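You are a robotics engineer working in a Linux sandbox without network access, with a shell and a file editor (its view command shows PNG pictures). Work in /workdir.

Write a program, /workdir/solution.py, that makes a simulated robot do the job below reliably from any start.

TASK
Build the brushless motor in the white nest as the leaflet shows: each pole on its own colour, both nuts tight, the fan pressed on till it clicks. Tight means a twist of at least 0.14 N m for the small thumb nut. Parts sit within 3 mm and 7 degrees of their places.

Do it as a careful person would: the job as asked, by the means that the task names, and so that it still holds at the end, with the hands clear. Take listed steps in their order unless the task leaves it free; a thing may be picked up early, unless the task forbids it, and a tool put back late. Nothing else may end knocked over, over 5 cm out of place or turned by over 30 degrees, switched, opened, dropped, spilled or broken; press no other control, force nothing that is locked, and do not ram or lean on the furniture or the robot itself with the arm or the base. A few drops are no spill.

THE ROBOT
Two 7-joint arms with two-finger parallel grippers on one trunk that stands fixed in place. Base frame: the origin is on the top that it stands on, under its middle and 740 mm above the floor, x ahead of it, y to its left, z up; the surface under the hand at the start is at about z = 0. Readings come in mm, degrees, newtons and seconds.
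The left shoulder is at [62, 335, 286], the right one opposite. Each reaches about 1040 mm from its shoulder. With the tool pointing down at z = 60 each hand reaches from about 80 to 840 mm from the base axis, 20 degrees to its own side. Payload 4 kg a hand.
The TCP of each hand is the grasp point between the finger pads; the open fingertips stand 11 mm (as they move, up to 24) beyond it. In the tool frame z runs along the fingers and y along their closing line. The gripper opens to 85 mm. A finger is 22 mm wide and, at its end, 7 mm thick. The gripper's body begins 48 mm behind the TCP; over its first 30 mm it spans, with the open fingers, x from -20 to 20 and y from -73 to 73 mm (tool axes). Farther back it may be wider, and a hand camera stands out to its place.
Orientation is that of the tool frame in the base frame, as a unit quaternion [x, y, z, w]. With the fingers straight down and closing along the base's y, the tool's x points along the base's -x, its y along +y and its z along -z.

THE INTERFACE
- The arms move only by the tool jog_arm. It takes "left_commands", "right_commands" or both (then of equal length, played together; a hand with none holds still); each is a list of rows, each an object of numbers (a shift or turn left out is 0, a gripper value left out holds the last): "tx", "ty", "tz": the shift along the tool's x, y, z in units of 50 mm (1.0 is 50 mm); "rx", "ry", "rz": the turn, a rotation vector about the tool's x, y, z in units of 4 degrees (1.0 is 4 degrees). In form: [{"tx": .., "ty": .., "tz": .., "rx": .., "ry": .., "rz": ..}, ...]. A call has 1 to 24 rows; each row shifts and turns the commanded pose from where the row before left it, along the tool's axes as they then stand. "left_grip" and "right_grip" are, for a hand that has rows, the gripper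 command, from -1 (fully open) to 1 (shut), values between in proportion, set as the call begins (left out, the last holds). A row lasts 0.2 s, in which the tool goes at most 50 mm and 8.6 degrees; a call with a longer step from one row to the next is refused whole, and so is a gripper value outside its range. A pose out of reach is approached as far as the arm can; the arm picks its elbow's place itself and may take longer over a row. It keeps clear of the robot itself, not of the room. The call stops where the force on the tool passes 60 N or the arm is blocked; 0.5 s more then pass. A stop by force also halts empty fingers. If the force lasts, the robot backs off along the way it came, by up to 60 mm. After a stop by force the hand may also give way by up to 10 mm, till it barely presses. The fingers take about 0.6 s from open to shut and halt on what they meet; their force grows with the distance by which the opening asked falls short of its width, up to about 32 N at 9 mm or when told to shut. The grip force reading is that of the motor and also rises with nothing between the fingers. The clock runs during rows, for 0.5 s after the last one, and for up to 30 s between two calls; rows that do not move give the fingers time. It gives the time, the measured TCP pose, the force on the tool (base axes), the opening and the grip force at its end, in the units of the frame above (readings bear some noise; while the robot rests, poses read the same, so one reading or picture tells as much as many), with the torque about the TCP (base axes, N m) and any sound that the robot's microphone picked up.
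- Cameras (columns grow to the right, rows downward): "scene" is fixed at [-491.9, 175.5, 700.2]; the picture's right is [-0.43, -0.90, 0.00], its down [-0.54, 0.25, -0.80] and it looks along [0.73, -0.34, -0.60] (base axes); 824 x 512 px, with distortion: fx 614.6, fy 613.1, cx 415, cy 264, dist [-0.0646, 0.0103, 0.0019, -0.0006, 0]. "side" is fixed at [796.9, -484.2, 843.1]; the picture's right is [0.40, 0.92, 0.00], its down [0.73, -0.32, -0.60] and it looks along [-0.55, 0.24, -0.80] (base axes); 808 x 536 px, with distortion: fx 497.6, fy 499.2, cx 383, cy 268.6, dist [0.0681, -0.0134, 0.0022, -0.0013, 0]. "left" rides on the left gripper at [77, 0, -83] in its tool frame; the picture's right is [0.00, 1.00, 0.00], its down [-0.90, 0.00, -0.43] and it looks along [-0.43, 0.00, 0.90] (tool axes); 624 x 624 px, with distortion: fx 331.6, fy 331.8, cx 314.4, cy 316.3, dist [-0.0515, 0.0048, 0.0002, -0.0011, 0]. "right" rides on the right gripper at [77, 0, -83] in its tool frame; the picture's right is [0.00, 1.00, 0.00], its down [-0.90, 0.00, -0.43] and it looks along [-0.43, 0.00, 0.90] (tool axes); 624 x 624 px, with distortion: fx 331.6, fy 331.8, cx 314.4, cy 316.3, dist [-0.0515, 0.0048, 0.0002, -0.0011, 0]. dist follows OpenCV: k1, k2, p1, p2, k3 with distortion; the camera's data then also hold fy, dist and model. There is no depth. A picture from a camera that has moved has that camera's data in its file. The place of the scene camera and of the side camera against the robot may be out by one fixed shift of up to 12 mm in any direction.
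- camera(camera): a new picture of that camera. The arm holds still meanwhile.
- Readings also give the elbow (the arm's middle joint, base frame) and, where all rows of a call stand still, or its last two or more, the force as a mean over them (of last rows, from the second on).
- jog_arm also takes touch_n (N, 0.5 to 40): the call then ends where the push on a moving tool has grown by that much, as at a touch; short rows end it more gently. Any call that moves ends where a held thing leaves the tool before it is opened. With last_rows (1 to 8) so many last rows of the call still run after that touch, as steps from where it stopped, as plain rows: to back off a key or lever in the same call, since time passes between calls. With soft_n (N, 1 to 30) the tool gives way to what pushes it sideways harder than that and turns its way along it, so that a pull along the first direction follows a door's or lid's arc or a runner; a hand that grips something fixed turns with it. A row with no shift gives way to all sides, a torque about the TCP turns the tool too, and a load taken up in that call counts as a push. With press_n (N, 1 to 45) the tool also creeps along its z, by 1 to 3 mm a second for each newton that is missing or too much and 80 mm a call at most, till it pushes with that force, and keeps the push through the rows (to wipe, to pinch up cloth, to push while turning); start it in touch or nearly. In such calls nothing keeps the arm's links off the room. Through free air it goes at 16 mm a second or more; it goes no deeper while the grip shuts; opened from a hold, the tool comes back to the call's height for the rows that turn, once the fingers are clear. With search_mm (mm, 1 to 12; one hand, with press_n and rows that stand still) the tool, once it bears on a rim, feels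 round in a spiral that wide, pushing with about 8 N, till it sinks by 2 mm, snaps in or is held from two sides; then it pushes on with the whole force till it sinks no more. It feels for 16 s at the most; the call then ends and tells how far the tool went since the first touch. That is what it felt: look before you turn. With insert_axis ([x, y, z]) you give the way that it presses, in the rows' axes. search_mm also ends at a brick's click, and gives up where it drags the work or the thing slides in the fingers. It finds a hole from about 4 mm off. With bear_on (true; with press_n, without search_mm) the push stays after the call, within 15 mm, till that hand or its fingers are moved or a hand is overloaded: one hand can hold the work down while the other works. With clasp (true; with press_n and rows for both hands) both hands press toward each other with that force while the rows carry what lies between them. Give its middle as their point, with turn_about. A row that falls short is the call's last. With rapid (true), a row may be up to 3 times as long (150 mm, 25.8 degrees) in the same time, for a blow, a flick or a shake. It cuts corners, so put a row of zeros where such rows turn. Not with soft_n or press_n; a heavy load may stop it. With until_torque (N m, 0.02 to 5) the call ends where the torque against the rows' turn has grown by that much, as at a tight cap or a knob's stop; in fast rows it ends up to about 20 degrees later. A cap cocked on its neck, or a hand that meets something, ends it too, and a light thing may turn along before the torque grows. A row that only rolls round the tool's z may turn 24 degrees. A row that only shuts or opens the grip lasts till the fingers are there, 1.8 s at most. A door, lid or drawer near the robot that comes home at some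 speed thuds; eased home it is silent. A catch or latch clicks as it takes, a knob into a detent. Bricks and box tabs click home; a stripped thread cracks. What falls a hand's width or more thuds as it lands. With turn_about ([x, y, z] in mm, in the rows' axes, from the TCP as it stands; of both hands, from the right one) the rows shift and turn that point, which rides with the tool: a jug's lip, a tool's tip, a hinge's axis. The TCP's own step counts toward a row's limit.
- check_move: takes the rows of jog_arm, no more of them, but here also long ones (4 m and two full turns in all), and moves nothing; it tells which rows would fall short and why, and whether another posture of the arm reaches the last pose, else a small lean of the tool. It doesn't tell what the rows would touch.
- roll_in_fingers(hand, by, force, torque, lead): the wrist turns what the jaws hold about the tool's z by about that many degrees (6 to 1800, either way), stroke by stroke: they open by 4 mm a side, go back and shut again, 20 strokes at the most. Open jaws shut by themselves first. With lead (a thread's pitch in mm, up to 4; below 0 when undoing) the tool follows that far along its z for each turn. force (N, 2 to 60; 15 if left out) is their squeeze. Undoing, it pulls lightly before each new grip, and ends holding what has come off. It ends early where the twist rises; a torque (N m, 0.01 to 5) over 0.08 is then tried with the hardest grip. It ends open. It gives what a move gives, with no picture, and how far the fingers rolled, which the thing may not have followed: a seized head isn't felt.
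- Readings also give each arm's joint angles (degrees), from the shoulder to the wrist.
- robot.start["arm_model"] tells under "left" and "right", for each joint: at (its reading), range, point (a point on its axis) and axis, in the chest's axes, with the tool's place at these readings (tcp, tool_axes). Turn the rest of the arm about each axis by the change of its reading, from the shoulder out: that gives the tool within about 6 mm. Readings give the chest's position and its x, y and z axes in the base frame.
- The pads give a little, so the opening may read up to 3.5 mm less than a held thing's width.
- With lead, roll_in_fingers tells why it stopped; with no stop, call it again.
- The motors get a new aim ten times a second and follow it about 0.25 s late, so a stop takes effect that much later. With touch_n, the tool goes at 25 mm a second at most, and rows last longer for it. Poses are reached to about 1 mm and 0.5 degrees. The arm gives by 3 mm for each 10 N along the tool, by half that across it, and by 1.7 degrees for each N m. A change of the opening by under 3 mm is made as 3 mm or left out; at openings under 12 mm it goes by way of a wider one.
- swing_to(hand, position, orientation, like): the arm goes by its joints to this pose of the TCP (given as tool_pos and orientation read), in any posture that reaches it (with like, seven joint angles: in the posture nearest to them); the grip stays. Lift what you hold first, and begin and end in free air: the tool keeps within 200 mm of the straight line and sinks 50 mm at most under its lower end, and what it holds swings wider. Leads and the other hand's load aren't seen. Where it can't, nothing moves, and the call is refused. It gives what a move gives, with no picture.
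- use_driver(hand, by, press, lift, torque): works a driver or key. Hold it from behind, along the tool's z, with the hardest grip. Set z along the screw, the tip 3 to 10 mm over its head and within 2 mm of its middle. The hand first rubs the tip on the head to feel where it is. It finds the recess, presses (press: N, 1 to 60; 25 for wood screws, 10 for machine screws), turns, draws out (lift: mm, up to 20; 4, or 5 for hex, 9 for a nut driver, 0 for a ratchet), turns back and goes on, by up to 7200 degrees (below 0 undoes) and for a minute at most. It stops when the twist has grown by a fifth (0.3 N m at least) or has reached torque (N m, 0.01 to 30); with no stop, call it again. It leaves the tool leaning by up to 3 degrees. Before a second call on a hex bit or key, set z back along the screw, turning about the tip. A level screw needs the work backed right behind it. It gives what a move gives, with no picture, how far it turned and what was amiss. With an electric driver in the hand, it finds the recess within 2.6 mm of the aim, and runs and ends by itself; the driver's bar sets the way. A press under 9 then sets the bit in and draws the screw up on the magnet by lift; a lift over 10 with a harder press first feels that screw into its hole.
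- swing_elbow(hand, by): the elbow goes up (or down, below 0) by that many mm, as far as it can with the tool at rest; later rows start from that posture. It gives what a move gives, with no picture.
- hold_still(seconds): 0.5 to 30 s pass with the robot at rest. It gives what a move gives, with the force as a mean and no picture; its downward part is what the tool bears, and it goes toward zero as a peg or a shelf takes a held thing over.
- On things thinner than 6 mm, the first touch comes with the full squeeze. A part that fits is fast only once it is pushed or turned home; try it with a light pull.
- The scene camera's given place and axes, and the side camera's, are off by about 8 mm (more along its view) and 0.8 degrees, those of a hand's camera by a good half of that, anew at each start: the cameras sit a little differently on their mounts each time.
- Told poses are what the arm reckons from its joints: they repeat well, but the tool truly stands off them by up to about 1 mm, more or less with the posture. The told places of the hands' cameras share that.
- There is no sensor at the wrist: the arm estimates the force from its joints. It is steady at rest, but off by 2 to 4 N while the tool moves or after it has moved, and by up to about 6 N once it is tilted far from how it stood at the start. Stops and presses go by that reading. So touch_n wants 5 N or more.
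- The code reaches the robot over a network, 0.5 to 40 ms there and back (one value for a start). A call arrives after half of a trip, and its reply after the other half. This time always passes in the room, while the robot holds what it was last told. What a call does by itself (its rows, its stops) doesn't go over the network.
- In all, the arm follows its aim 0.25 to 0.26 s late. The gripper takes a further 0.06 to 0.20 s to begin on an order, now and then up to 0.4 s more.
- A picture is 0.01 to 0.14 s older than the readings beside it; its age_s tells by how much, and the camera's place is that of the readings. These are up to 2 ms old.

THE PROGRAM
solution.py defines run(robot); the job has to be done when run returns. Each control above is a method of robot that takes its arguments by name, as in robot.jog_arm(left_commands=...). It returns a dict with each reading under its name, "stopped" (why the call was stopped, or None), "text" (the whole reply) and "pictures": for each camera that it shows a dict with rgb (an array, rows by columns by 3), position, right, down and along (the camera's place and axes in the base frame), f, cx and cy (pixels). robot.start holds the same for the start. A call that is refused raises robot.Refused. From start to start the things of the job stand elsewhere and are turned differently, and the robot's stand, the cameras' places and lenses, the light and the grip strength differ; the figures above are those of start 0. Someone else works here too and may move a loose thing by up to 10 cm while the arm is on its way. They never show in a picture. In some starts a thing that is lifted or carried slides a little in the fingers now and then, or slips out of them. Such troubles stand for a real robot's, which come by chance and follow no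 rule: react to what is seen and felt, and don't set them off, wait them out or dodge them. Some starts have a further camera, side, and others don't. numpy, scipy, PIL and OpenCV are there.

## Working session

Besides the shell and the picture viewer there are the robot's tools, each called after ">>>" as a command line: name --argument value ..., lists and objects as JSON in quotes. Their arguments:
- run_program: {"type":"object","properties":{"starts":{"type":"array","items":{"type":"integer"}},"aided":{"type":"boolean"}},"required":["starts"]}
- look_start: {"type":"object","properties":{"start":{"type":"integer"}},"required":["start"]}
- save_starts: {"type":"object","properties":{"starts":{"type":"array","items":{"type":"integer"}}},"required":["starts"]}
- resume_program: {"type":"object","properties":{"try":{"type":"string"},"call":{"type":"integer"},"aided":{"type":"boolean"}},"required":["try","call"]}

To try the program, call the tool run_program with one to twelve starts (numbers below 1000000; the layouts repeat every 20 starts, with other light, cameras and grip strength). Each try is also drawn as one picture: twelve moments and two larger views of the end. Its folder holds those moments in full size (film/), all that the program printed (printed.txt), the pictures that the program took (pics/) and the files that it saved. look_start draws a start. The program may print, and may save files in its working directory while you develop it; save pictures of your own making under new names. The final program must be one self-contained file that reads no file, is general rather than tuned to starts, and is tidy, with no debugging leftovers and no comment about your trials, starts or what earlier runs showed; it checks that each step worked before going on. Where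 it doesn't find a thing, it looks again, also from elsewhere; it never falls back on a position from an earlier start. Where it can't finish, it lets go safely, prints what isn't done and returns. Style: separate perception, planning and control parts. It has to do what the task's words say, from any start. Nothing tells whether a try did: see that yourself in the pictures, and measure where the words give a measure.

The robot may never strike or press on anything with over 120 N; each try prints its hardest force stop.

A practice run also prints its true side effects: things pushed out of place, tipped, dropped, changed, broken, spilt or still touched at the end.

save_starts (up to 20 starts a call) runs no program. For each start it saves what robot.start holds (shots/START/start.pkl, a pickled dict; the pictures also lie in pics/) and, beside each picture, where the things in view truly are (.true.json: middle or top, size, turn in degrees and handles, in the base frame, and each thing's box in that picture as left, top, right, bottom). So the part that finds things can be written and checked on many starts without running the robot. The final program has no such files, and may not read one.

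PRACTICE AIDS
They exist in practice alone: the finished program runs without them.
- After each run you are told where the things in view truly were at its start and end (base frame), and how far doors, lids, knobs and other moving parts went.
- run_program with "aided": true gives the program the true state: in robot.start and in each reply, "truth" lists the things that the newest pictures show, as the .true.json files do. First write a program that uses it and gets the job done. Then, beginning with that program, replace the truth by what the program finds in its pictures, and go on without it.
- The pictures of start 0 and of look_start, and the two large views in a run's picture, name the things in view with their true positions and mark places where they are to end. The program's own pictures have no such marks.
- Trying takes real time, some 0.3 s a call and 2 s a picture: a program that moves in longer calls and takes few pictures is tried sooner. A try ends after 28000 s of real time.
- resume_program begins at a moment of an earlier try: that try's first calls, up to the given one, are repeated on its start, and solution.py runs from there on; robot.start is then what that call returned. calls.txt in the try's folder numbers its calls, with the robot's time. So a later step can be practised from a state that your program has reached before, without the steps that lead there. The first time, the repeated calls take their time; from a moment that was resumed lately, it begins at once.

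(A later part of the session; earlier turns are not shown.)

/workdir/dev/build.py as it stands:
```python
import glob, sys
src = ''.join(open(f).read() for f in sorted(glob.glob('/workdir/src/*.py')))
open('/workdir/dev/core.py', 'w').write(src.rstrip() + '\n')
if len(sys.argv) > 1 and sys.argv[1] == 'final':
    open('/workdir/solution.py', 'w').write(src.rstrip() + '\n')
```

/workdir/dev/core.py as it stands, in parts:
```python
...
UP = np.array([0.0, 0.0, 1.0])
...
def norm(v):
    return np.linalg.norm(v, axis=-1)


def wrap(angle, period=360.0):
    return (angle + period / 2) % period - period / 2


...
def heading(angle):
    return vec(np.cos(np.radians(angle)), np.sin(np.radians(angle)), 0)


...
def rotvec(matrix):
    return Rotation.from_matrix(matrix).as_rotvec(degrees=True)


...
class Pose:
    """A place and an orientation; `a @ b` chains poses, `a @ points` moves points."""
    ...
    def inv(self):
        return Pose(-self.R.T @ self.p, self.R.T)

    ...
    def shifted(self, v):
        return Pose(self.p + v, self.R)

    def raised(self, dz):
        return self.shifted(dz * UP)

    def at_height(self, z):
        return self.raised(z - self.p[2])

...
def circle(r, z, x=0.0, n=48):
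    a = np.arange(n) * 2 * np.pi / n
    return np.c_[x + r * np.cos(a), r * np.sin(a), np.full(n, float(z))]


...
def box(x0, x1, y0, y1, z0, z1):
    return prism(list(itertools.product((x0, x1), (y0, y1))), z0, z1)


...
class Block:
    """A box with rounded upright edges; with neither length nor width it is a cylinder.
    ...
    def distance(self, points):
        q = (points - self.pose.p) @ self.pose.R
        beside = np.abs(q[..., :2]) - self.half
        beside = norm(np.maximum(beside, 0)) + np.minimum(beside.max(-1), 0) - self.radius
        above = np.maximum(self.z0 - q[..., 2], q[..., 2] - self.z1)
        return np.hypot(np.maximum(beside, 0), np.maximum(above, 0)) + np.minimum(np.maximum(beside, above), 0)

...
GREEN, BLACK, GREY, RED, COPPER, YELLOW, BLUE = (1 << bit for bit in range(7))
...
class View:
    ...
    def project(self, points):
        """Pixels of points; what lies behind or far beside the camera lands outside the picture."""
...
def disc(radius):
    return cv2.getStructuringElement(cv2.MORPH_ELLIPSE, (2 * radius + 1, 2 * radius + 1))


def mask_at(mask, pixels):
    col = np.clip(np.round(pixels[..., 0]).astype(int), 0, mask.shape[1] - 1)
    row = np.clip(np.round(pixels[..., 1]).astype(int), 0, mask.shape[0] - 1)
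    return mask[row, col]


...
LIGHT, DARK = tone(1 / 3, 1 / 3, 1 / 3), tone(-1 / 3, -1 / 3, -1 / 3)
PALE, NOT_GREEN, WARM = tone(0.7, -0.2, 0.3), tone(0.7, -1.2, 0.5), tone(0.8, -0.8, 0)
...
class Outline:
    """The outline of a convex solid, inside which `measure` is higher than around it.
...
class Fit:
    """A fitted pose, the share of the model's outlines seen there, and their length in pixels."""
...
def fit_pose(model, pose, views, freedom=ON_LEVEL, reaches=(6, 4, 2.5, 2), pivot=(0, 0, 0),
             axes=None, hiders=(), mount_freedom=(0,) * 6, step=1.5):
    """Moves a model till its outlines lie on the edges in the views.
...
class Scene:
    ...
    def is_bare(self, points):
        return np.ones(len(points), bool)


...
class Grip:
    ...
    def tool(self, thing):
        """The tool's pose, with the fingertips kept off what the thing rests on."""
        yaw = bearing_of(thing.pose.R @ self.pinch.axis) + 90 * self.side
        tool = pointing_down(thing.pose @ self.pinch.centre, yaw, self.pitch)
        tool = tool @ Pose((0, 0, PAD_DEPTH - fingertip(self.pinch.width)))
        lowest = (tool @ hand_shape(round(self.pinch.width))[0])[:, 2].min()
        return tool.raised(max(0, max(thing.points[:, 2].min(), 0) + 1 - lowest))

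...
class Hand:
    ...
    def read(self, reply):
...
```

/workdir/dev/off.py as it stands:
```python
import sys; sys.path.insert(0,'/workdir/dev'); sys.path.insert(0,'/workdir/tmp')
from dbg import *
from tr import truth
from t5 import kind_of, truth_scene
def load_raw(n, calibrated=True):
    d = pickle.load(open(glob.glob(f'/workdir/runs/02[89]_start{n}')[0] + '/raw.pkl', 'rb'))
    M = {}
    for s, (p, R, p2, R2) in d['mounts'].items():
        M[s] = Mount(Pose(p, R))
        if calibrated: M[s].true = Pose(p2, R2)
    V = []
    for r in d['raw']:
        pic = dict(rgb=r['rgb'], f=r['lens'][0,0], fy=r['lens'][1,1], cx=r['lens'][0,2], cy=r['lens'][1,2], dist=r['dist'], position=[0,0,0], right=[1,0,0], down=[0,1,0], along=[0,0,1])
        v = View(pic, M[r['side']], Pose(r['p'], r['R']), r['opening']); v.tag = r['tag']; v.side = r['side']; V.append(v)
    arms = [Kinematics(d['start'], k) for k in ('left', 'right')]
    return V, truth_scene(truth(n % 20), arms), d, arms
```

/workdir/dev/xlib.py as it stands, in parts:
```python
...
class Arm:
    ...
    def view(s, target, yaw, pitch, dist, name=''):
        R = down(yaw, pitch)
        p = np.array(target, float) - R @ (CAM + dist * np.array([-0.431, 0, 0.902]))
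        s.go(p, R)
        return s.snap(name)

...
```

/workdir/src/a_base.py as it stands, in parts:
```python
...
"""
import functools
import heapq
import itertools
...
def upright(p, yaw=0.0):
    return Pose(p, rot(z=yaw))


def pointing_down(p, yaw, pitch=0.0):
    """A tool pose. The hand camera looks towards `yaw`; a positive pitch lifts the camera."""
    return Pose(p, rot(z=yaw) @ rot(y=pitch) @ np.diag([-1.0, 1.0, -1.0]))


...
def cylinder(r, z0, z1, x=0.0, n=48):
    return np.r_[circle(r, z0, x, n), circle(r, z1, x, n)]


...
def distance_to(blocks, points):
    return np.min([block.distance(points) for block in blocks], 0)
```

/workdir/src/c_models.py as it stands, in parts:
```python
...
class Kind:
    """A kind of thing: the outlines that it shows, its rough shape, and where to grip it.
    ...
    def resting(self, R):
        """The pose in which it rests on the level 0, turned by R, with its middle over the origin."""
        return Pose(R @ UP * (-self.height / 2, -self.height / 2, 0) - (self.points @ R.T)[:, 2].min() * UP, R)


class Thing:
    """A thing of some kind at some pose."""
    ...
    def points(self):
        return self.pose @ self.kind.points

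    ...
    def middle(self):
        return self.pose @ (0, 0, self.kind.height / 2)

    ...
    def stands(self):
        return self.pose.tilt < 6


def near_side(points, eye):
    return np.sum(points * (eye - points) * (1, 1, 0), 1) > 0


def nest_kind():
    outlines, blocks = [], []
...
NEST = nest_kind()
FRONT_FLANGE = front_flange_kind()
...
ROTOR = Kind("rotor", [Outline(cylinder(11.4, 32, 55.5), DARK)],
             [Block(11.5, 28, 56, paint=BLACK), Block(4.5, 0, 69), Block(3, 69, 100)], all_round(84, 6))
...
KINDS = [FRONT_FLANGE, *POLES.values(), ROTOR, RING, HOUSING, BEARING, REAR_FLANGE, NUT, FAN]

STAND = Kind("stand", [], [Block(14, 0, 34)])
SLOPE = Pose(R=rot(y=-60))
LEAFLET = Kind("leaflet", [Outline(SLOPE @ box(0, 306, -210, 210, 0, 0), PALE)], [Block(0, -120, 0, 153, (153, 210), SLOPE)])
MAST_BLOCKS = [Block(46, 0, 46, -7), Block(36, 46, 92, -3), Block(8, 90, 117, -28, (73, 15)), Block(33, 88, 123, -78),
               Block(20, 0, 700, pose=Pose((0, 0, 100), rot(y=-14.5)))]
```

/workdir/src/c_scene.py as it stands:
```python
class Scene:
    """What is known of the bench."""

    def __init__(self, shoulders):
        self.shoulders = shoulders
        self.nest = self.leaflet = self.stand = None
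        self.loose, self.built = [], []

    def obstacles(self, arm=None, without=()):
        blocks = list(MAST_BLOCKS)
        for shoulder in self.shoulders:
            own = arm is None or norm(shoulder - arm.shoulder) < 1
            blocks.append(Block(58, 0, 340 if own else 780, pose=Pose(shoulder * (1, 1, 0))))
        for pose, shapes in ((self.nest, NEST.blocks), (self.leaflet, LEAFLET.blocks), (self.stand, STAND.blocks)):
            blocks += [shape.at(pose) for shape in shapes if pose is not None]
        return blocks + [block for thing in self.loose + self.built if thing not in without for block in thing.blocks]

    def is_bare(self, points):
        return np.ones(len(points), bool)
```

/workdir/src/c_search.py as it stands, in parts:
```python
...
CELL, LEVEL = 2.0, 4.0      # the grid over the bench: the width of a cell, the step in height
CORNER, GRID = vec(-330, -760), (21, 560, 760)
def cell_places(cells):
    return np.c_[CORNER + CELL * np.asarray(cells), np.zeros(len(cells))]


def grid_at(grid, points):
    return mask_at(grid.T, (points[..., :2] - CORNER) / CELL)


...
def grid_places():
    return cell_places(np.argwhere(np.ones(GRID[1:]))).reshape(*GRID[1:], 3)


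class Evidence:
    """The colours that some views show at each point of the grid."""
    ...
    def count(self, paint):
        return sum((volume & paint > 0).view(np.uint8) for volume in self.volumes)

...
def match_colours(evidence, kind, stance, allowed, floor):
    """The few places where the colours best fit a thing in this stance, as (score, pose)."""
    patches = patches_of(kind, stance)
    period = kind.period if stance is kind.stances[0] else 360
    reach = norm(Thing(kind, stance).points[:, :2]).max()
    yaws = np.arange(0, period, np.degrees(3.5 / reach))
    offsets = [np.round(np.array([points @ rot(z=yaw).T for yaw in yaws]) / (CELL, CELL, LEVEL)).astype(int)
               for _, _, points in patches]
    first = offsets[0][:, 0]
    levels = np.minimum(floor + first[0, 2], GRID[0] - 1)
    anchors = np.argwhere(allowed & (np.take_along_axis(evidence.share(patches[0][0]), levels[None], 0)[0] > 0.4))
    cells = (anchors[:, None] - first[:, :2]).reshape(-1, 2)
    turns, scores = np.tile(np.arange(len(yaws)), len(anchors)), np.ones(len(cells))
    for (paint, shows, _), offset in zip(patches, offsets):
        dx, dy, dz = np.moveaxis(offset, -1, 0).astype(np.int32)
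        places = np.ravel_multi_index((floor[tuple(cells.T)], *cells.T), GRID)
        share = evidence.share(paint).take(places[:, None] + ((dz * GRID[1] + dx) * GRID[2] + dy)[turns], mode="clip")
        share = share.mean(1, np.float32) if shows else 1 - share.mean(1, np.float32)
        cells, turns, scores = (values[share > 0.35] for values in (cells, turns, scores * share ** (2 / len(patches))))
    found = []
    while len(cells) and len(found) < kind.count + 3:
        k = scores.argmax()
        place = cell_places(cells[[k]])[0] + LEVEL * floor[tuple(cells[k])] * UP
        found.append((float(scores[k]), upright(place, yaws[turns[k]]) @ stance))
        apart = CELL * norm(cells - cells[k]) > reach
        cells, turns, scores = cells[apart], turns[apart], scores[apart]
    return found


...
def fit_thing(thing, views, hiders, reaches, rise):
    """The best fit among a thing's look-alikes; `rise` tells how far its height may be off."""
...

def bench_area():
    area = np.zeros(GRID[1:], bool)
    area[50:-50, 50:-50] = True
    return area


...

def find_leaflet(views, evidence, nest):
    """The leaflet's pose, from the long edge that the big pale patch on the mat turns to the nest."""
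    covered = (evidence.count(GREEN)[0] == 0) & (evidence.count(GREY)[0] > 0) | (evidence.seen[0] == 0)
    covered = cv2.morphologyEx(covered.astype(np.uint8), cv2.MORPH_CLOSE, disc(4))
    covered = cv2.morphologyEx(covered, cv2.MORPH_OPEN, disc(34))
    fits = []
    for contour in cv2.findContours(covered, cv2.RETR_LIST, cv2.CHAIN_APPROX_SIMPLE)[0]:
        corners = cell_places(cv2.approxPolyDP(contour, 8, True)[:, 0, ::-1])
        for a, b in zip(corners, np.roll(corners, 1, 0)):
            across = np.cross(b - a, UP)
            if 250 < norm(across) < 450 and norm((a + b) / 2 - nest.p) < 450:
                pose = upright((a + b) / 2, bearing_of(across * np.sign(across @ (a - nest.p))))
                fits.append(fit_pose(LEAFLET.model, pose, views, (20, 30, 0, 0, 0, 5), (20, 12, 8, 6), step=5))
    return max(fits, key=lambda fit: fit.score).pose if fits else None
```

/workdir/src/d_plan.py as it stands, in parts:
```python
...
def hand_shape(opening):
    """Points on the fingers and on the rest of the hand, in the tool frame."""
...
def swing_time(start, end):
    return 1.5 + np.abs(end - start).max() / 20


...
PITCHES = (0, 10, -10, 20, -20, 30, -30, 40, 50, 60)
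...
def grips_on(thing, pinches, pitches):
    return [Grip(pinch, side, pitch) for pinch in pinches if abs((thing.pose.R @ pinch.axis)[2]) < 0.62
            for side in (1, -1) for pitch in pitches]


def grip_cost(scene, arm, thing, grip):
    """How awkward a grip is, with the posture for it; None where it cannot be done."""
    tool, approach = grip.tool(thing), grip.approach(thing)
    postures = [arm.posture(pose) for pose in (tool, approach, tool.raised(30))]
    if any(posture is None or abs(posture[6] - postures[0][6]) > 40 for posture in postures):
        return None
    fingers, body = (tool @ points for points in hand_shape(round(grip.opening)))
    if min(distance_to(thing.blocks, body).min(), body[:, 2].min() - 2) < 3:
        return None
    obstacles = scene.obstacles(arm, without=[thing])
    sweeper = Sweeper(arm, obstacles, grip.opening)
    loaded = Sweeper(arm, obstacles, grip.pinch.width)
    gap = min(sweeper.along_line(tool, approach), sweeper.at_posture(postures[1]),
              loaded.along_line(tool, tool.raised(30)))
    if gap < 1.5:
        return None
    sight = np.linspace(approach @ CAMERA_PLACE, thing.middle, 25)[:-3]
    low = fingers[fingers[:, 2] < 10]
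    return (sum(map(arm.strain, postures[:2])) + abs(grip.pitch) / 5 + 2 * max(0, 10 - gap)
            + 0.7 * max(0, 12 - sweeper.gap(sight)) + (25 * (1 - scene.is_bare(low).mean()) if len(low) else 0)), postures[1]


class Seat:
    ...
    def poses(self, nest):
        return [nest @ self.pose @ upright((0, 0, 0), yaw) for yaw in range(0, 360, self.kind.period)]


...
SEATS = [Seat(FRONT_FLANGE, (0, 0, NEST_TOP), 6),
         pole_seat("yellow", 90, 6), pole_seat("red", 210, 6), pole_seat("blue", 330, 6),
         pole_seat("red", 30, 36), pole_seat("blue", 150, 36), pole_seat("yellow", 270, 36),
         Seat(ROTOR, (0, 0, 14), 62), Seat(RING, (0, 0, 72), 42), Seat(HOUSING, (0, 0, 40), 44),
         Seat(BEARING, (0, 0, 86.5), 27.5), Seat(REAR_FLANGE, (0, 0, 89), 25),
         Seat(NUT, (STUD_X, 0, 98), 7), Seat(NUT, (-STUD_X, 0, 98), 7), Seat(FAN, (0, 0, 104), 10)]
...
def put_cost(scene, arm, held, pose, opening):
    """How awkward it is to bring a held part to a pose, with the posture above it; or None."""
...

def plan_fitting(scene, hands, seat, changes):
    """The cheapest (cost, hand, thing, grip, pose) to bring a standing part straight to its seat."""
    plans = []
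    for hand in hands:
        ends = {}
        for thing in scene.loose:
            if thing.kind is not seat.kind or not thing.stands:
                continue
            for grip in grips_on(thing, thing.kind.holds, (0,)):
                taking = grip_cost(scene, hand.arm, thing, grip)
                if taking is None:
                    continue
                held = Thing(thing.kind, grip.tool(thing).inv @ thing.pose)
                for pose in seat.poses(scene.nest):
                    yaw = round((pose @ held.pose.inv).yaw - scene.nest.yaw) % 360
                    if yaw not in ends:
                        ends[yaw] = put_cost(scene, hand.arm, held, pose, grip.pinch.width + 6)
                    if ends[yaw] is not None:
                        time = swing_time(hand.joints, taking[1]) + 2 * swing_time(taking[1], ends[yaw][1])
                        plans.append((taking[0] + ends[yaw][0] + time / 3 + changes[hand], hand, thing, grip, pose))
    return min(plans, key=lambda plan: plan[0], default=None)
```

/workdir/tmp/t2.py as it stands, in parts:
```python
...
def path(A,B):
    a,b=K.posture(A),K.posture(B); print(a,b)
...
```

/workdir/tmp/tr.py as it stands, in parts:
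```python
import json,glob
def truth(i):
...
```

```bash
cd /workdir && python3 - <<'E'
p='src/c_models.py'; s=open(p).read()
s=s.replace('''STAND = Kind("stand", [], [Block(14, 0, 34)])
''','''STAND_TOP = 6.0
STAND = Kind("stand", [], [Block(14, 0, 34), Block(25, 0, STAND_TOP)])
TRAY = Kind("tray", [Outline(box(-82.5, 82.5, -54.5, 54.5, 0, 4), PALE)], [Block(0, 0, 4, half=(82.5, 54.5), paint=GREY)], period=180)
''')
open(p,'w').write(s)
p='src/c_search.py'; s=open(p).read()
i=s.index('def bench_area'); j=s.index('def find_leaflet')
s=s[:i]+'''def find_fixture(kind, views, evidence):
    """The (score, pose) of a thing that is fixed on the mat."""
    anywhere = np.pad(np.ones(np.subtract(GRID[1:], 120), bool), 60)
    for score, pose in match_colours(evidence, kind, kind.stances[0], anywhere, np.zeros(GRID[1:], int))[:1]:
        fit = fit_pose(kind.model, pose, views, reaches=(4, 3, 2, 2))
        return score * fit.score, fit.pose
    return 0.0, None


'''+s[j:]+'''

class Scene:
    """What is known of the bench."""

    def __init__(self, shoulders):
        self.shoulders = shoulders
        self.nest = self.leaflet = self.tray = self.stand = self.bare = None
        self.loose, self.built = [], []

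    def fixtures(self):
        placed = ((NEST, self.nest), (LEAFLET, self.leaflet), (TRAY, self.tray), (STAND, self.stand))
        return [Thing(kind, pose) for kind, pose in placed if pose is not None]

    def obstacles(self, arm=None, without=()):
        blocks = list(MAST_BLOCKS)
        for shoulder in self.shoulders:
            own = arm is None or norm(shoulder - arm.shoulder) < 1
            blocks.append(Block(58, 0, 340 if own else 780, pose=Pose(shoulder * (1, 1, 0))))
        if self.bare is None and self.nest is not None:
            blocks += [Block(40, 0, 106, pose=self.nest.shifted(115 * heading(angle))) for angle in range(0, 360, 30)]
        things = self.fixtures() + self.loose + self.built
        return blocks + [block for thing in things if thing not in without for block in thing.blocks]

    def hiders(self):
        """The solids that are known to hide parts of the bench."""
        columns = [Block(50, 0, 340, pose=Pose(shoulder * (1, 1, 0))) for shoulder in self.shoulders]
        things = [thing for thing in self.fixtures() if thing.kind is LEAFLET] + self.built
        return [block.points for block in MAST_BLOCKS + columns] + [solid for thing in things for solid in thing.solids]

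    def floor(self, points):
        """The height of the mat, the tray or the nest under these points."""
        ground = points * (1, 1, 0) + UP
        return np.max([block.z1 * (block.distance(ground) < 0) for thing in self.fixtures() if thing.kind in (NEST, TRAY)
                       for block in thing.blocks], 0)

    def find_nest_and_leaflet(self, views):
        """Finds these two from views whose cameras are not yet calibrated."""
        hiders = self.hiders()
        score, nest = max((find_fixture(NEST, [view], Evidence([view], hiders)) for view in views), key=lambda found: found[0])
        if score > 0.3:
            self.nest, self.leaflet = nest, find_leaflet(views, Evidence(views, hiders), nest)

    def find_parts(self, views):
        """Finds the bare mat and all parts that are not yet built in."""
        hiders = self.hiders()
        evidence = Evidence(views, hiders)
        if self.tray is None:
            score, tray = find_fixture(TRAY, views, evidence)
            self.tray = tray if score > 0.2 else None
        bare = evidence.count(GREEN)[0] > 0
        floor = np.round(self.floor(grid_places()) / LEVEL).astype(int)
        bulky = cv2.morphologyEx((~bare & (floor == 0)).view(np.uint8), cv2.MORPH_OPEN, disc(32))
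        regions = ndimage.label(np.pad(bulky[40:-40, 40:-40] == 0, 40))[0]
        bench = regions == np.bincount(regions[regions > 0]).argmax()
        self.bare = bare & bench
        missing = {kind: kind.count - sum(thing.kind is kind for thing in self.built) for kind in KINDS}
        found = []
        for kind in KINDS:
            for stance in kind.stances[:2] if missing[kind] else ():
                in_stand = kind is ROTOR and stance is kind.stances[0]
                for score, pose in match_colours(evidence, kind, stance, bench, floor + in_stand):
                    thing = Thing(kind, pose)
                    thing.pose = pose.raised((STAND_TOP if in_stand else self.floor(thing.middle)) - thing.points[:, 2].min())
                    fit = fit_thing(thing, views, hiders, (5, 3, 2, 2), 0.3) if score > 0.3 else Fit(pose, 0.0, 0.0)
                    found.append((score * fit.score, Thing(kind, fit.pose)))
        self.loose = []
        for score, thing in sorted(found, key=lambda item: (item[1].kind is not FRONT_FLANGE, -item[0])):
            if score > 0.2 and missing[thing.kind] and not any(thing.overlaps(other) for other in self.loose):
                missing[thing.kind] -= 1
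                self.loose.append(thing)
                if thing.kind is ROTOR and thing.stands:
                    self.stand = thing.pose.at_height(0)
        return [kind for kind in KINDS if missing[kind]]


'''
open(p,'w').write(s)
p='src/c_models.py'; s=open(p).read()
s=s.replace('''        return self.pose.tilt < 6

''','''        return self.pose.tilt < 6

    def overlaps(self, other):
        """Whether the two would take up the same place on the bench."""
        hulls = [cv2.convexHull(thing.points[:, :2].astype(np.float32)) for thing in (self, other)]
        return cv2.intersectConvexConvex(*hulls)[0] > 0.25 * min(map(cv2.contourArea, hulls))

''')
open(p,'w').write(s)
E
rm src/c_scene.py; python3 dev/build.py
cat > tmp/u10.py <<'E'
import sys,time,collections; sys.path.insert(0,'/workdir/dev')
from off import *
for n in range(60,80):
  V,ts,d,arms=load_raw(n); S=[v for v in V if v.tag=='survey']; t0=time.time()
  sc=Scene(ts.shoulders); sc.nest,sc.leaflet=ts.nest,ts.leaflet
  miss=sc.find_parts(S); out=''
  for th in sc.loose:
    m=min((t for t in ts.loose if t.kind is th.kind),key=lambda t:norm(t.middle-th.middle)); e=th.middle-m.middle
    dy=wrap(th.pose.yaw-m.pose.yaw,th.kind.period) if th.stands and th.kind.period>30 else 0
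    if norm(e)>2.5 or abs(dy)>5 or th.stands!=m.stands: out+=f' {th.kind.name}{e.round(1)}{dy:.0f}'
  print(n,f'{time.time()-t0:.1f}s',(ts.nest.inv@sc.tray).p[:2].round(),[k.name for k in miss] or '',out)
  if n in (76,): 
    cv2.imwrite('tmp/a.png',(sc.bare*200+(sc.floor(grid_places())>0)*100).clip(0,255).astype(np.uint8)[::-1,::-1])
E
python3 tmp/u10.py
```

```text
60 7.0s [-193.  -21.] ['rotor']  yellow pole[2.9 2.4 0. ]-0 red pole[3.2 1.6 0.1]-3
61 6.6s [-191.  -20.]  
62 6.5s [-192.  -19.]   blue pole[-0.6 -0.4 -0. ]-8
63 6.8s [-190.  -20.] ['rotor']  red pole[ 0.   1.5 -2.1]0
64 7.0s [-193.  -21.]   yellow pole[ 1.2 -2.4  0.1]0
65 6.3s [-192.  -20.]  
66 9.5s [-192.  -18.]  
67 6.5s [-191.  -19.]  
68 8.2s [-191.  -19.]  
69 8.3s [-191.  -20.] ['rotor', 'thumb nut'] 
70 7.6s [-192.  -18.]   front flange[-2.4 -3.1 -0.2]-1 fan[-2.9 -2.5  0.1]0
71 10.3s [-190.  -20.] ['housing']  yellow pole[ 2.3 -1.1  0.3]1 blue pole[ 0.2 -0.3  0.2]-5
72 7.8s [-190.  -19.] ['rotor'] 
73 10.5s [-191.  -19.]   red pole[-0.4  0.5  0. ]6 rotor[366.7 484.3   0. ]0
74 8.5s [-191.  -18.]   red pole[-3.4  1.3  0.3]-0 blue pole[-3.9  0.3 -0. ]0 thumb nut[-2.8 -1.1 -0. ]0 connection ring[-3.1 -0.8 -0. ]0
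75 6.8s [-190.  -20.] ['rotor']  yellow pole[-0.7  0.7 -0.1]9 yellow pole[ 0.5 -0.5  0.1]-177
76 8.0s [-192.  -20.]  
77 11.7s [-192.  -19.]  
78 7.8s [-192.  -19.]  
79 13.8s [-191.  -20.]  
```

```bash
cd /workdir && cat > tmp/u11.py <<'E'
import sys,time,collections; sys.path.insert(0,'/workdir/dev')
from off import *
for n,side in ((70,'left'),(60,'left'),(79,'right'),(74,'right'),(67,'left')):
  V,ts,d,arms=load_raw(n); N=Pose(*d['nests'][side]); out=''
  for v in V:
    if v.side==side and mask_at(v.clear,v.project(N@circle(35,38,n=8))).all():
      f=fit_pose(NEST.model,N,[v],reaches=(6,4,2,2)); out+=f" {v.tag[0]}{((f.pose.p-N.p)@v.tool.R)[:2].round(1)}{f.score:.2f}"
  print(n,side,out)
for n in (60,63):
  V,ts,d,arms=load_raw(n); S=[v for v in V if v.tag=='survey']
  sc=Scene(ts.shoulders); sc.nest,sc.leaflet=ts.nest,ts.leaflet; hid=sc.hiders(); ev=Evidence(S,hid)
  allowed=np.pad(np.ones(np.subtract(GRID[1:], 120), bool), 60)
  for s,p in match_colours(ev,ROTOR,ROTOR.stances[0],allowed,np.ones(GRID[1:],int)):
    f=fit_thing(Thing(ROTOR,p.at_height(6)),S,hid,(5,3,2,2),.3); print(n,round(s,2),p.p,f.score)
  print(ts.stand.p)
E
python3 tmp/u11.py
```

```text
70 left  s[-2.5  7.2]0.93 s[1. 3.]0.99 s[-0.1  4.5]0.95 s[-0.3  2.8]1.00 c[0. 1.]1.00 c[ 0.1 -0.3]1.00 c[ 0.1 -0.2]1.00
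60 left  s[ 0.5 -2.4]0.99 c[ 0.1 -0.4]0.99 c[0.1 0.1]1.00 c[ 0.1 -0.2]1.00
79 right  s[-0.4  1.1]0.51 s[-0.1  0.6]0.97 s[-0.4  0.8]0.65 s[1.4 0.9]0.79 c[ 0. -0.]0.74 c[ 0.1 -0.1]0.98 c[ 0.1 -0. ]0.98
74 right  s[-6.7 -4.6]1.00 s[-5. -4.]1.00 s[-1.3 -1.8]1.00 s[-3.9 -2.9]1.00 s[-1.7 -3.4]1.00 c[-0.1 -0.2]1.00 c[0.  0.2]1.00 c[ 0.1 -0. ]1.00 c[0.1 0.1]1.00 c[-0.2  0. ]1.00
67 left  s[-0.6  0.8]1.00 s[-0.4  0.1]1.00 s[0.2 0.1]1.00 s[-0.3 -0.6]1.00 c[ 0.  -0.5]1.00 c[0.  0.2]1.00 c[-0.   0.1]1.00
60 0.54 [ 76. 566.   4.] 0.16
60 0.52 [190. 466.   4.] 0.18556701030927836
60 0.51 [110. 526.   4.] 0.1836734693877551
60 0.5 [42. 36.  4.] 0.145985401459854
[297. -21.   0.]
63 0.59 [660. 586.   4.] 0.14925373134328357
63 0.45 [396. 180.   4.] 0.5969696969696969
63 0.42 [364. 296.   4.] 0.22382671480144403
63 0.4 [50. 28.  4.] 0.09210526315789473
[395. 175.   0.]
```

```bash
cd /workdir && cat > tmp/u12.py <<'E'
import sys,time,collections; sys.path.insert(0,'/workdir/dev')
from off import *
res=collections.defaultdict(list)
for n in range(60,80):
  V,ts,d,arms=load_raw(n,False)
  for side in ('left','right'):
    C=[v for v in V if v.side==side and v.tag=='calib']; M=C[0].mount
    F=[v for v in V if v.side==side and v.tag=='survey' and mask_at(v.clear,v.project(ts.nest@circle(35,38,n=8))).all()]
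    N0=ts.nest.shifted((4,-4,0))
    for name,steps in dict(old=[(C,(20,14,10,7,5,3,2,2))],near5=[(C,(20,14,10,7,5,5))],all2=[(C,(20,14,10,7)),(C+F,(7,5,3,2,2))],all5=[(C,(20,14,10,7)),(C+F,(7,5,5,5))],all8=[(C+F,(20,14,10,8,8,8))]).items():
      M.true=M.told; N=N0
      for W,re in steps: N=fit_pose(NEST.model,N,W,reaches=re,mount_freedom=(9,9,9,.5,.5,.5)).pose
      r=lambda W:[norm(fit_pose(NEST.model,N,[v],reaches=(6,4,2,2)).pose.p-N.p) for v in W]
      res[name].append((np.mean(r(F)),max(r(C)),np.mean(r(C)),norm(N.p-ts.nest.p),norm(M.true.p-M.told.p),norm(rotvec(M.true.R@M.told.R.T))))
for k,v in res.items(): print(k,np.mean(v,0),np.max(v,0))
V,ts,d,arms=load_raw(67); S=[v for v in V if v.tag=='survey']
for half in (23,24,25,26,27):
  print(half,[round(fit_pose([Outline(box(-half,half,-half,half,0,z),PALE)],ts.stand,S).score,2) for z in (4,6,8)])
E
python3 tmp/u12.py
```

```text
old [1.22 0.29 0.14 0.55 6.2  0.52] [ 4.51  1.01  0.33  1.38 17.59  1.41]
near5 [1.18 0.27 0.14 0.55 6.19 0.52] [ 4.4   0.79  0.32  1.41 17.58  1.29]
all2 [0.5  0.36 0.17 0.54 6.15 0.49] [ 1.32  0.91  0.33  1.34 17.67  0.86]
all5 [0.47 0.35 0.17 0.54 6.14 0.48] [ 1.2   0.74  0.37  1.38 17.67  0.87]
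all8 [0.47 0.34 0.17 0.54 6.14 0.48] [ 1.14  0.68  0.38  1.4  17.67  0.87]
23 [0.44, 0.45, 0.41]
24 [0.52, 0.68, 0.72]
25 [0.76, 0.77, 0.64]
26 [0.48, 0.41, 0.37]
27 [0.4, 0.39, 0.4]
```

```bash
cd /workdir && python3 - <<'E'
p='src/c_models.py'; s=open(p).read()
s=s.replace('''STAND = Kind("stand", [], [Block(14, 0, 34), Block(25, 0, STAND_TOP)])
''','''STAND = Kind("stand", [Outline(box(-25, 25, -25, 25, 0, STAND_TOP), PALE), Outline(cylinder(11.4, 38, 61.5), DARK)],
             [Block(0, 0, STAND_TOP, half=(25, 25), paint=GREY), Block(14, 0, 34)], period=90)
''')
open(p,'w').write(s)
p='src/c_search.py'; s=open(p).read()
s=s.replace('''    for score, pose in match_colours(evidence, kind, kind.stances[0], anywhere, np.zeros(GRID[1:], int))[:1]:
        fit = fit_pose(kind.model, pose, views, reaches=(4, 3, 2, 2))
        return score * fit.score, fit.pose
    return 0.0, None
''','''    found = [(0.0, None)]
    for score, pose in match_colours(evidence, kind, kind.stances[0], anywhere, np.zeros(GRID[1:], int)):
        fit = fit_pose(kind.model, pose, views, reaches=(4, 3, 2, 2))
        found.append((score * fit.score, fit.pose))
    return max(found, key=lambda item: item[0])
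''')
i=s.index('    def find_parts')
s=s[:i]+'''    def find_parts(self, views):
        """Finds the bare mat and the parts that are not yet built in; tells which kinds are missing."""
        hiders = self.hiders()
        evidence = Evidence(views, hiders)
        if self.bare is None or self.stand is None:
            self.tray, self.stand = (pose if score > 0.2 else None for score, pose in
                                     (find_fixture(kind, views, evidence) for kind in (TRAY, STAND)))
        bare = evidence.count(GREEN)[0] > 0
        floor = np.round(self.floor(grid_places()) / LEVEL).astype(int)
        bulky = cv2.morphologyEx((~bare & (floor == 0)).view(np.uint8), cv2.MORPH_OPEN, disc(32))
        regions = ndimage.label(np.pad(bulky[40:-40, 40:-40] == 0, 40))[0]
        bench = regions == np.bincount(regions[regions > 0]).argmax()
        self.bare = bare & bench
        missing = {kind: kind.count - sum(thing.kind is kind for thing in self.built) for kind in KINDS}
        guesses = [(0.8, Thing(ROTOR, self.stand.raised(STAND_TOP)))] if self.stand and missing[ROTOR] else []
        for kind in filter(missing.get, KINDS):
            for stance in kind.stances[kind is ROTOR:2]:
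                guesses += [(score, Thing(kind, (Pose(pose.p * (1, 1, 0), pose.R)).raised(stance.p[2] + self.floor(Thing(kind, pose).middle))))
                            for score, pose in match_colours(evidence, kind, stance, bench, floor) if score > 0.3]
        found = []
        for score, thing in guesses:
            fit = fit_thing(thing, views, hiders, (5, 3, 2, 2), 0.3)
            found.append((score * fit.score, Thing(thing.kind, fit.pose)))
        self.loose = []
        for score, thing in sorted(found, key=lambda item: (item[1].kind is not FRONT_FLANGE, -item[0])):
            if score > 0.2 and missing[thing.kind] and not any(thing.overlaps(other) for other in self.loose):
                missing[thing.kind] -= 1
                self.loose.append(thing)
        return list(filter(missing.get, KINDS))


'''
s=s.replace('''                guesses += [(score, Thing(kind, (Pose(pose.p * (1, 1, 0), pose.R)).raised(stance.p[2] + self.floor(Thing(kind, pose).middle))))
''','''                guesses += [(score, self.on_floor(Thing(kind, pose)))
''')
s=s.replace('''    def find_nest_and_leaflet''','''    def on_floor(self, thing):
        return Thing(thing.kind, thing.pose.raised(self.floor(thing.middle) - thing.points[:, 2].min()))

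    def find_nest_and_leaflet''')
s=s.replace('''        place = cell_places(cells[[k]])[0] + LEVEL * floor[tuple(cells[k])] * UP
        found.append((float(scores[k]), upright(place, yaws[turns[k]]) @ stance))
''','''        found.append((float(scores[k]), upright(cell_places(cells[[k]])[0], yaws[turns[k]]) @ stance))
''')
open(p,'w').write(s)

p='src/d_plan.py'; s=open(p).read()
s=s.replace("(25 * (1 - scene.is_bare(low).mean()) if len(low) else 0)","(12 * (1 - grid_at(scene.bare, low).mean()) if len(low) else 0)")
i=s.index('def plan_fitting')
s=s[:i]+'''class Plan:
    """One carry: a hand takes a thing by a grip and brings it to a pose, its seat or a stop on the way."""

    def __init__(self, cost, hand, thing, grip, pose, final):
        self.cost, self.hand, self.thing, self.grip, self.pose, self.final = cost, hand, thing, grip, pose, final


def cheapest(plans):
    return min(plans, key=lambda plan: plan.cost, default=None)


def rated_grips(scene, hand, thing, grips):
    """(cost, posture, grip, the thing as held) for the grips that can be done, cheapest first."""
    rated = []
    for grip in grips:
        taking = grip_cost(scene, hand.arm, thing, grip)
        if taking is not None:
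            cost = taking[0] + swing_time(hand.joints, taking[1]) / 3
            rated.append((cost, taking[1], grip, Thing(thing.kind, grip.tool(thing).inv @ thing.pose)))
    return sorted(rated, key=lambda item: item[0])


def plans_to_seat(scene, hand, thing, seat):
    """The ways to bring a part to its seat in one carry."""
    if not thing.stands and thing.kind is not ROTOR:
        return
    ends = {}
    for cost, posture, grip, held in rated_grips(scene, hand, thing, grips_on(thing, thing.kind.holds, (0,) if thing.stands else PITCHES)):
        for pose in seat.poses(scene.nest):
            tool = pose @ held.pose.inv
            key = tuple(np.round(tool.R, 1).ravel())
            if key not in ends:
                ends[key] = put_cost(scene, hand.arm, held, pose, grip.pinch.width + 6)
            if ends[key] is not None:
                yield Plan(cost + ends[key][0] + swing_time(posture, ends[key][1]) / 1.5, hand, thing, grip, pose, True)


def free_places(scene, arm, thing, count=5):
    """A few places on the bare mat with room round them, in easy reach and near the thing."""
    room = CELL * ndimage.distance_transform_edt(ndimage.binary_closing(scene.bare))
    places = grid_places()[::10, ::10].reshape(-1, 3)
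    room = np.minimum(grid_at(room, places), distance_to(scene.obstacles(arm, without=[thing]), places + 5 * UP))
    room -= norm(thing.points - thing.middle).max()
    reach = norm(places[:, :2] - arm.shoulder[:2])
    costs = (norm(places - thing.middle) + norm(places - scene.nest.p)) / 60 + np.maximum(70 - room, 0) / 4
    costs[(room < 22) | (reach < 290) | (reach > 640)] = np.inf
    for _ in range(count):
        k = costs.argmin()
        if np.isfinite(costs[k]):
            yield places[k], costs[k]
            costs[norm(places - places[k]) < 70] = np.inf


def plans_to_stop(scene, hand, thing, stance):
    """The ways to set a part down on a free place in a stance, in a rough order of their cost."""
    def can_end(grip):
        tool = stance @ thing.pose.inv @ grip.tool(thing)
        return tool.R[2, 2] < -0.3 and abs(tool.R[2, 1]) < 0.62 and (tool @ hand_shape(round(grip.opening))[1])[:, 2].min() > 8

    rated = rated_grips(scene, hand, thing, filter(can_end, grips_on(thing, thing.kind.pinches, PITCHES)))[:4]
    stops = itertools.product(rated, free_places(scene, hand.arm, thing))
    for (cost, posture, grip, held), (place, place_cost) in sorted(stops, key=lambda stop: stop[0][0] + stop[1][1]):
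        plans = []
        for yaw in range(0, 360, 30):
            pose = upright(place, yaw) @ stance
            end = put_cost(scene.with_moved(thing, None), hand.arm, held, pose, grip.opening)
            if end is not None:
                plans.append(Plan(cost + place_cost + end[0] + swing_time(posture, end[1]) / 1.5, hand, thing, grip, pose, False))
        yield from sorted(plans, key=lambda plan: plan.cost)[:5]


def plans_by_stops(scene, hands, thing, seat, stops):
    """The first carries of the ways that bring a part to its seat with so many stops."""
    for hand in hands:
        if stops == 0:
            yield from plans_to_seat(scene, hand, thing, seat)
            continue
        as_it_lies = thing.kind.resting(thing.pose.R)
        stance = thing.kind.stances[0] if stops == 1 and thing.kind is not ROTOR else as_it_lies
        found = 0
        for plan in itertools.islice(plans_to_stop(scene, hand, thing, stance), 15):
            later = scene.with_moved(thing, plan.pose)
            rest = cheapest(itertools.islice(plans_by_stops(later, hands, later.loose[-1], seat, stops - 1), 3 if stops > 1 else 999))
            if rest is not None:
                plan.cost += rest.cost
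                yield plan
                found += 1
                if found == 3:
                    break


def plan_carry(scene, hands, busy, seat):
    """The next carry towards filling a seat; a change of hands costs a little."""
    for stops in range(3):
        plans = [plan for thing in scene.loose if thing.kind is seat.kind
                 for plan in plans_by_stops(scene, hands, thing, seat, stops)]
        if plans:
            return min(plans, key=lambda plan: plan.cost + 8 * (plan.hand is not busy))
    return None


'''
open(p,'w').write(s)
p='src/c_search.py'; s=open(p).read()
s=s.replace('''    def hiders(self):''','''    def with_moved(self, thing, pose):
        """The scene as it would be with a loose thing at another pose, or without it."""
        scene = copy.copy(self)
        scene.loose = [other for other in self.loose if other is not thing] + [Thing(thing.kind, pose)] * (pose is not None)
        return scene

    def hiders(self):''')
open(p,'w').write(s)
p='src/a_base.py'; s=open(p).read()
s=s.replace("import functools\n","import copy\nimport functools\n")
open(p,'w').write(s)
E
python3 dev/build.py
cat > tmp/u13.py <<'E'
import sys,time,collections; sys.path.insert(0,'/workdir/dev')
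from off import *
class H:
    def __init__(s,arm): s.arm=arm; s.joints=arm.posture(pointing_down(arm.shoulder+400*heading(-40*arm.sign),180-40*arm.sign).at_height(300))
for n in map(int,sys.argv[1:]):
  V,ts,d,arms=load_raw(n); S=[v for v in V if v.tag=='survey']
  sc=Scene(ts.shoulders); sc.nest,sc.leaflet=ts.nest,ts.leaflet
  miss=sc.find_parts(S); hands=[H(a) for a in arms]; busy=hands[0]; out=f'{n} {[k.name for k in miss] or ""}'; T=0
  for k in miss: sc.loose+=[t for t in ts.loose if t.kind is k and not any(t.overlaps(o) for o in sc.loose)]
  for seat in SEATS:
    for it in range(4):
      t0=time.time(); p=plan_carry(sc,hands,busy,seat); dt=time.time()-t0; T+=dt
      if p is None: out+=f' | NONE {seat.kind.name} {dt:.0f}s'; break
      busy=p.hand
      if not p.final or p.cost>30: out+=f' | {seat.kind.name} {p.hand.arm.sign} {p.thing.middle[:2].astype(int)}->{p.pose.p[:2].astype(int)} t{p.pose.tilt:.0f} pitch{p.grip.pitch} w{p.grip.pinch.width} c{p.cost:.0f} {dt:.0f}s'
      if p.final: sc.loose.remove(p.thing); sc.built.append(Thing(seat.kind,p.pose)); break
      p.thing.pose=p.pose
  print(out,f'[{T:.0f}s]',flush=True)
E
(python3 tmp/u13.py 60 61 62 63 64 65 66 67 68 69 > tmp/o1.txt 2>&1 &  python3 tmp/u13.py 70 71 72 73 74 75 76 77 78 79 > tmp/o2.txt 2>&1; wait); cat tmp/o1.txt tmp/o2.txt
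```

```text
60  [19s]
61  [22s]
62  | red pole 1 [ 142 -344]->[  70 -160] t0 pitch-10 w24 c40 2s [22s]
63  | red pole 1 [ 256 -159]->[170 -80] t0 pitch-30 w24 c38 1s | thumb nut 1 [ 149 -315]->[ 150 -180] t0 pitch-10 w20 c20 8s [29s]
64  | red pole 1 [ 244 -134]->[ 130 -160] t0 pitch-20 w24 c21 1s [35s]
65  | front flange 1 [196 489]->[450 460] t0 pitch-10 w9.5 c42 5s | red pole -1 [43 73]->[-10 160] t0 pitch-10 w24 c15 5s [33s]
66  [23s]
67  | front flange 1 [270 153]->[470 420] t0 pitch0 w9.5 c28 25s | red pole -1 [ 265 -378]->[ 370 -400] t0 pitch-20 w24 c21 2s [49s]
68  | yellow pole 1 [ 115 -232]->[  50 -160] t0 pitch-10 w12 c24 3s [33s]
69 ['thumb nut'] | front flange 1 [315 349]->[470 440] t0 pitch0 w9.5 c28 10s [33s]
70  [19s]
71 ['housing'] | red pole -1 [257 -32]->[127 136] t90 pitch0 w24 c36 7s | red pole -1 [110 140]->[110 140] t0 pitch-20 w24 c18 1s | housing -1 [171 333]->[ 90 140] t0 pitch-10 w56 c17 14s [42s]
72  | blue pole -1 [ 345 -122]->[130  60] t0 pitch0 w24 c23 12s | yellow pole 1 [  66 -226]->[ 150 -120] t0 pitch-10 w12 c14 4s [45s]
73  | red pole 1 [296 -52]->[ 350 -100] t0 pitch-20 w24 c27 4s | red pole 1 [  24 -259]->[ -50 -200] t0 pitch-20 w12 c31 3s | fan -1 [-25 272]->[-50 160] t0 pitch-10 w44 c17 14s [41s]
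74  | yellow pole 1 [ 246 -110]->[ 130 -140] t0 pitch-20 w24 c35 1s [36s]
75  | front flange 1 [95 55]->[250   0] t0 pitch0 w56 c32 0s | fan 1 [281 419]->[350 260] t0 pitch-20 w44 c19 16s [40s]
76  | red pole 1 [ 116 -230]->[ 190 -160] t0 pitch-10 w24 c18 10s | red pole -1 [-85  38]->[-30 140] t0 pitch60 w12 c39 6s | blue pole 1 [  22 -218]->[ 210 -140] t0 pitch-10 w12 c20 4s | rear flange 1 [-129 -242]->[ 210 -140] t0 pitch-10 w56 c30 3s [52s]
77  | NONE yellow pole 3s [21s]
78  | red pole 1 [ 266 -119]->[270 100] t0 pitch-10 w12 c21 11s | blue pole 1 [364 -62]->[270 100] t0 pitch0 w12 c21 13s | yellow pole 1 [235 -78]->[270 100] t0 pitch0 w24 c21 11s | bearing 1 [ 278 -385]->[ 110 -140] t0 pitch10 w22 c18 8s | rear flange 1 [ 167 -246]->[  70 -140] t0 pitch0 w56 c18 3s [72s]
79  | fan 1 [242 407]->[350 300] t0 pitch-20 w44 c19 17s [36s]
```

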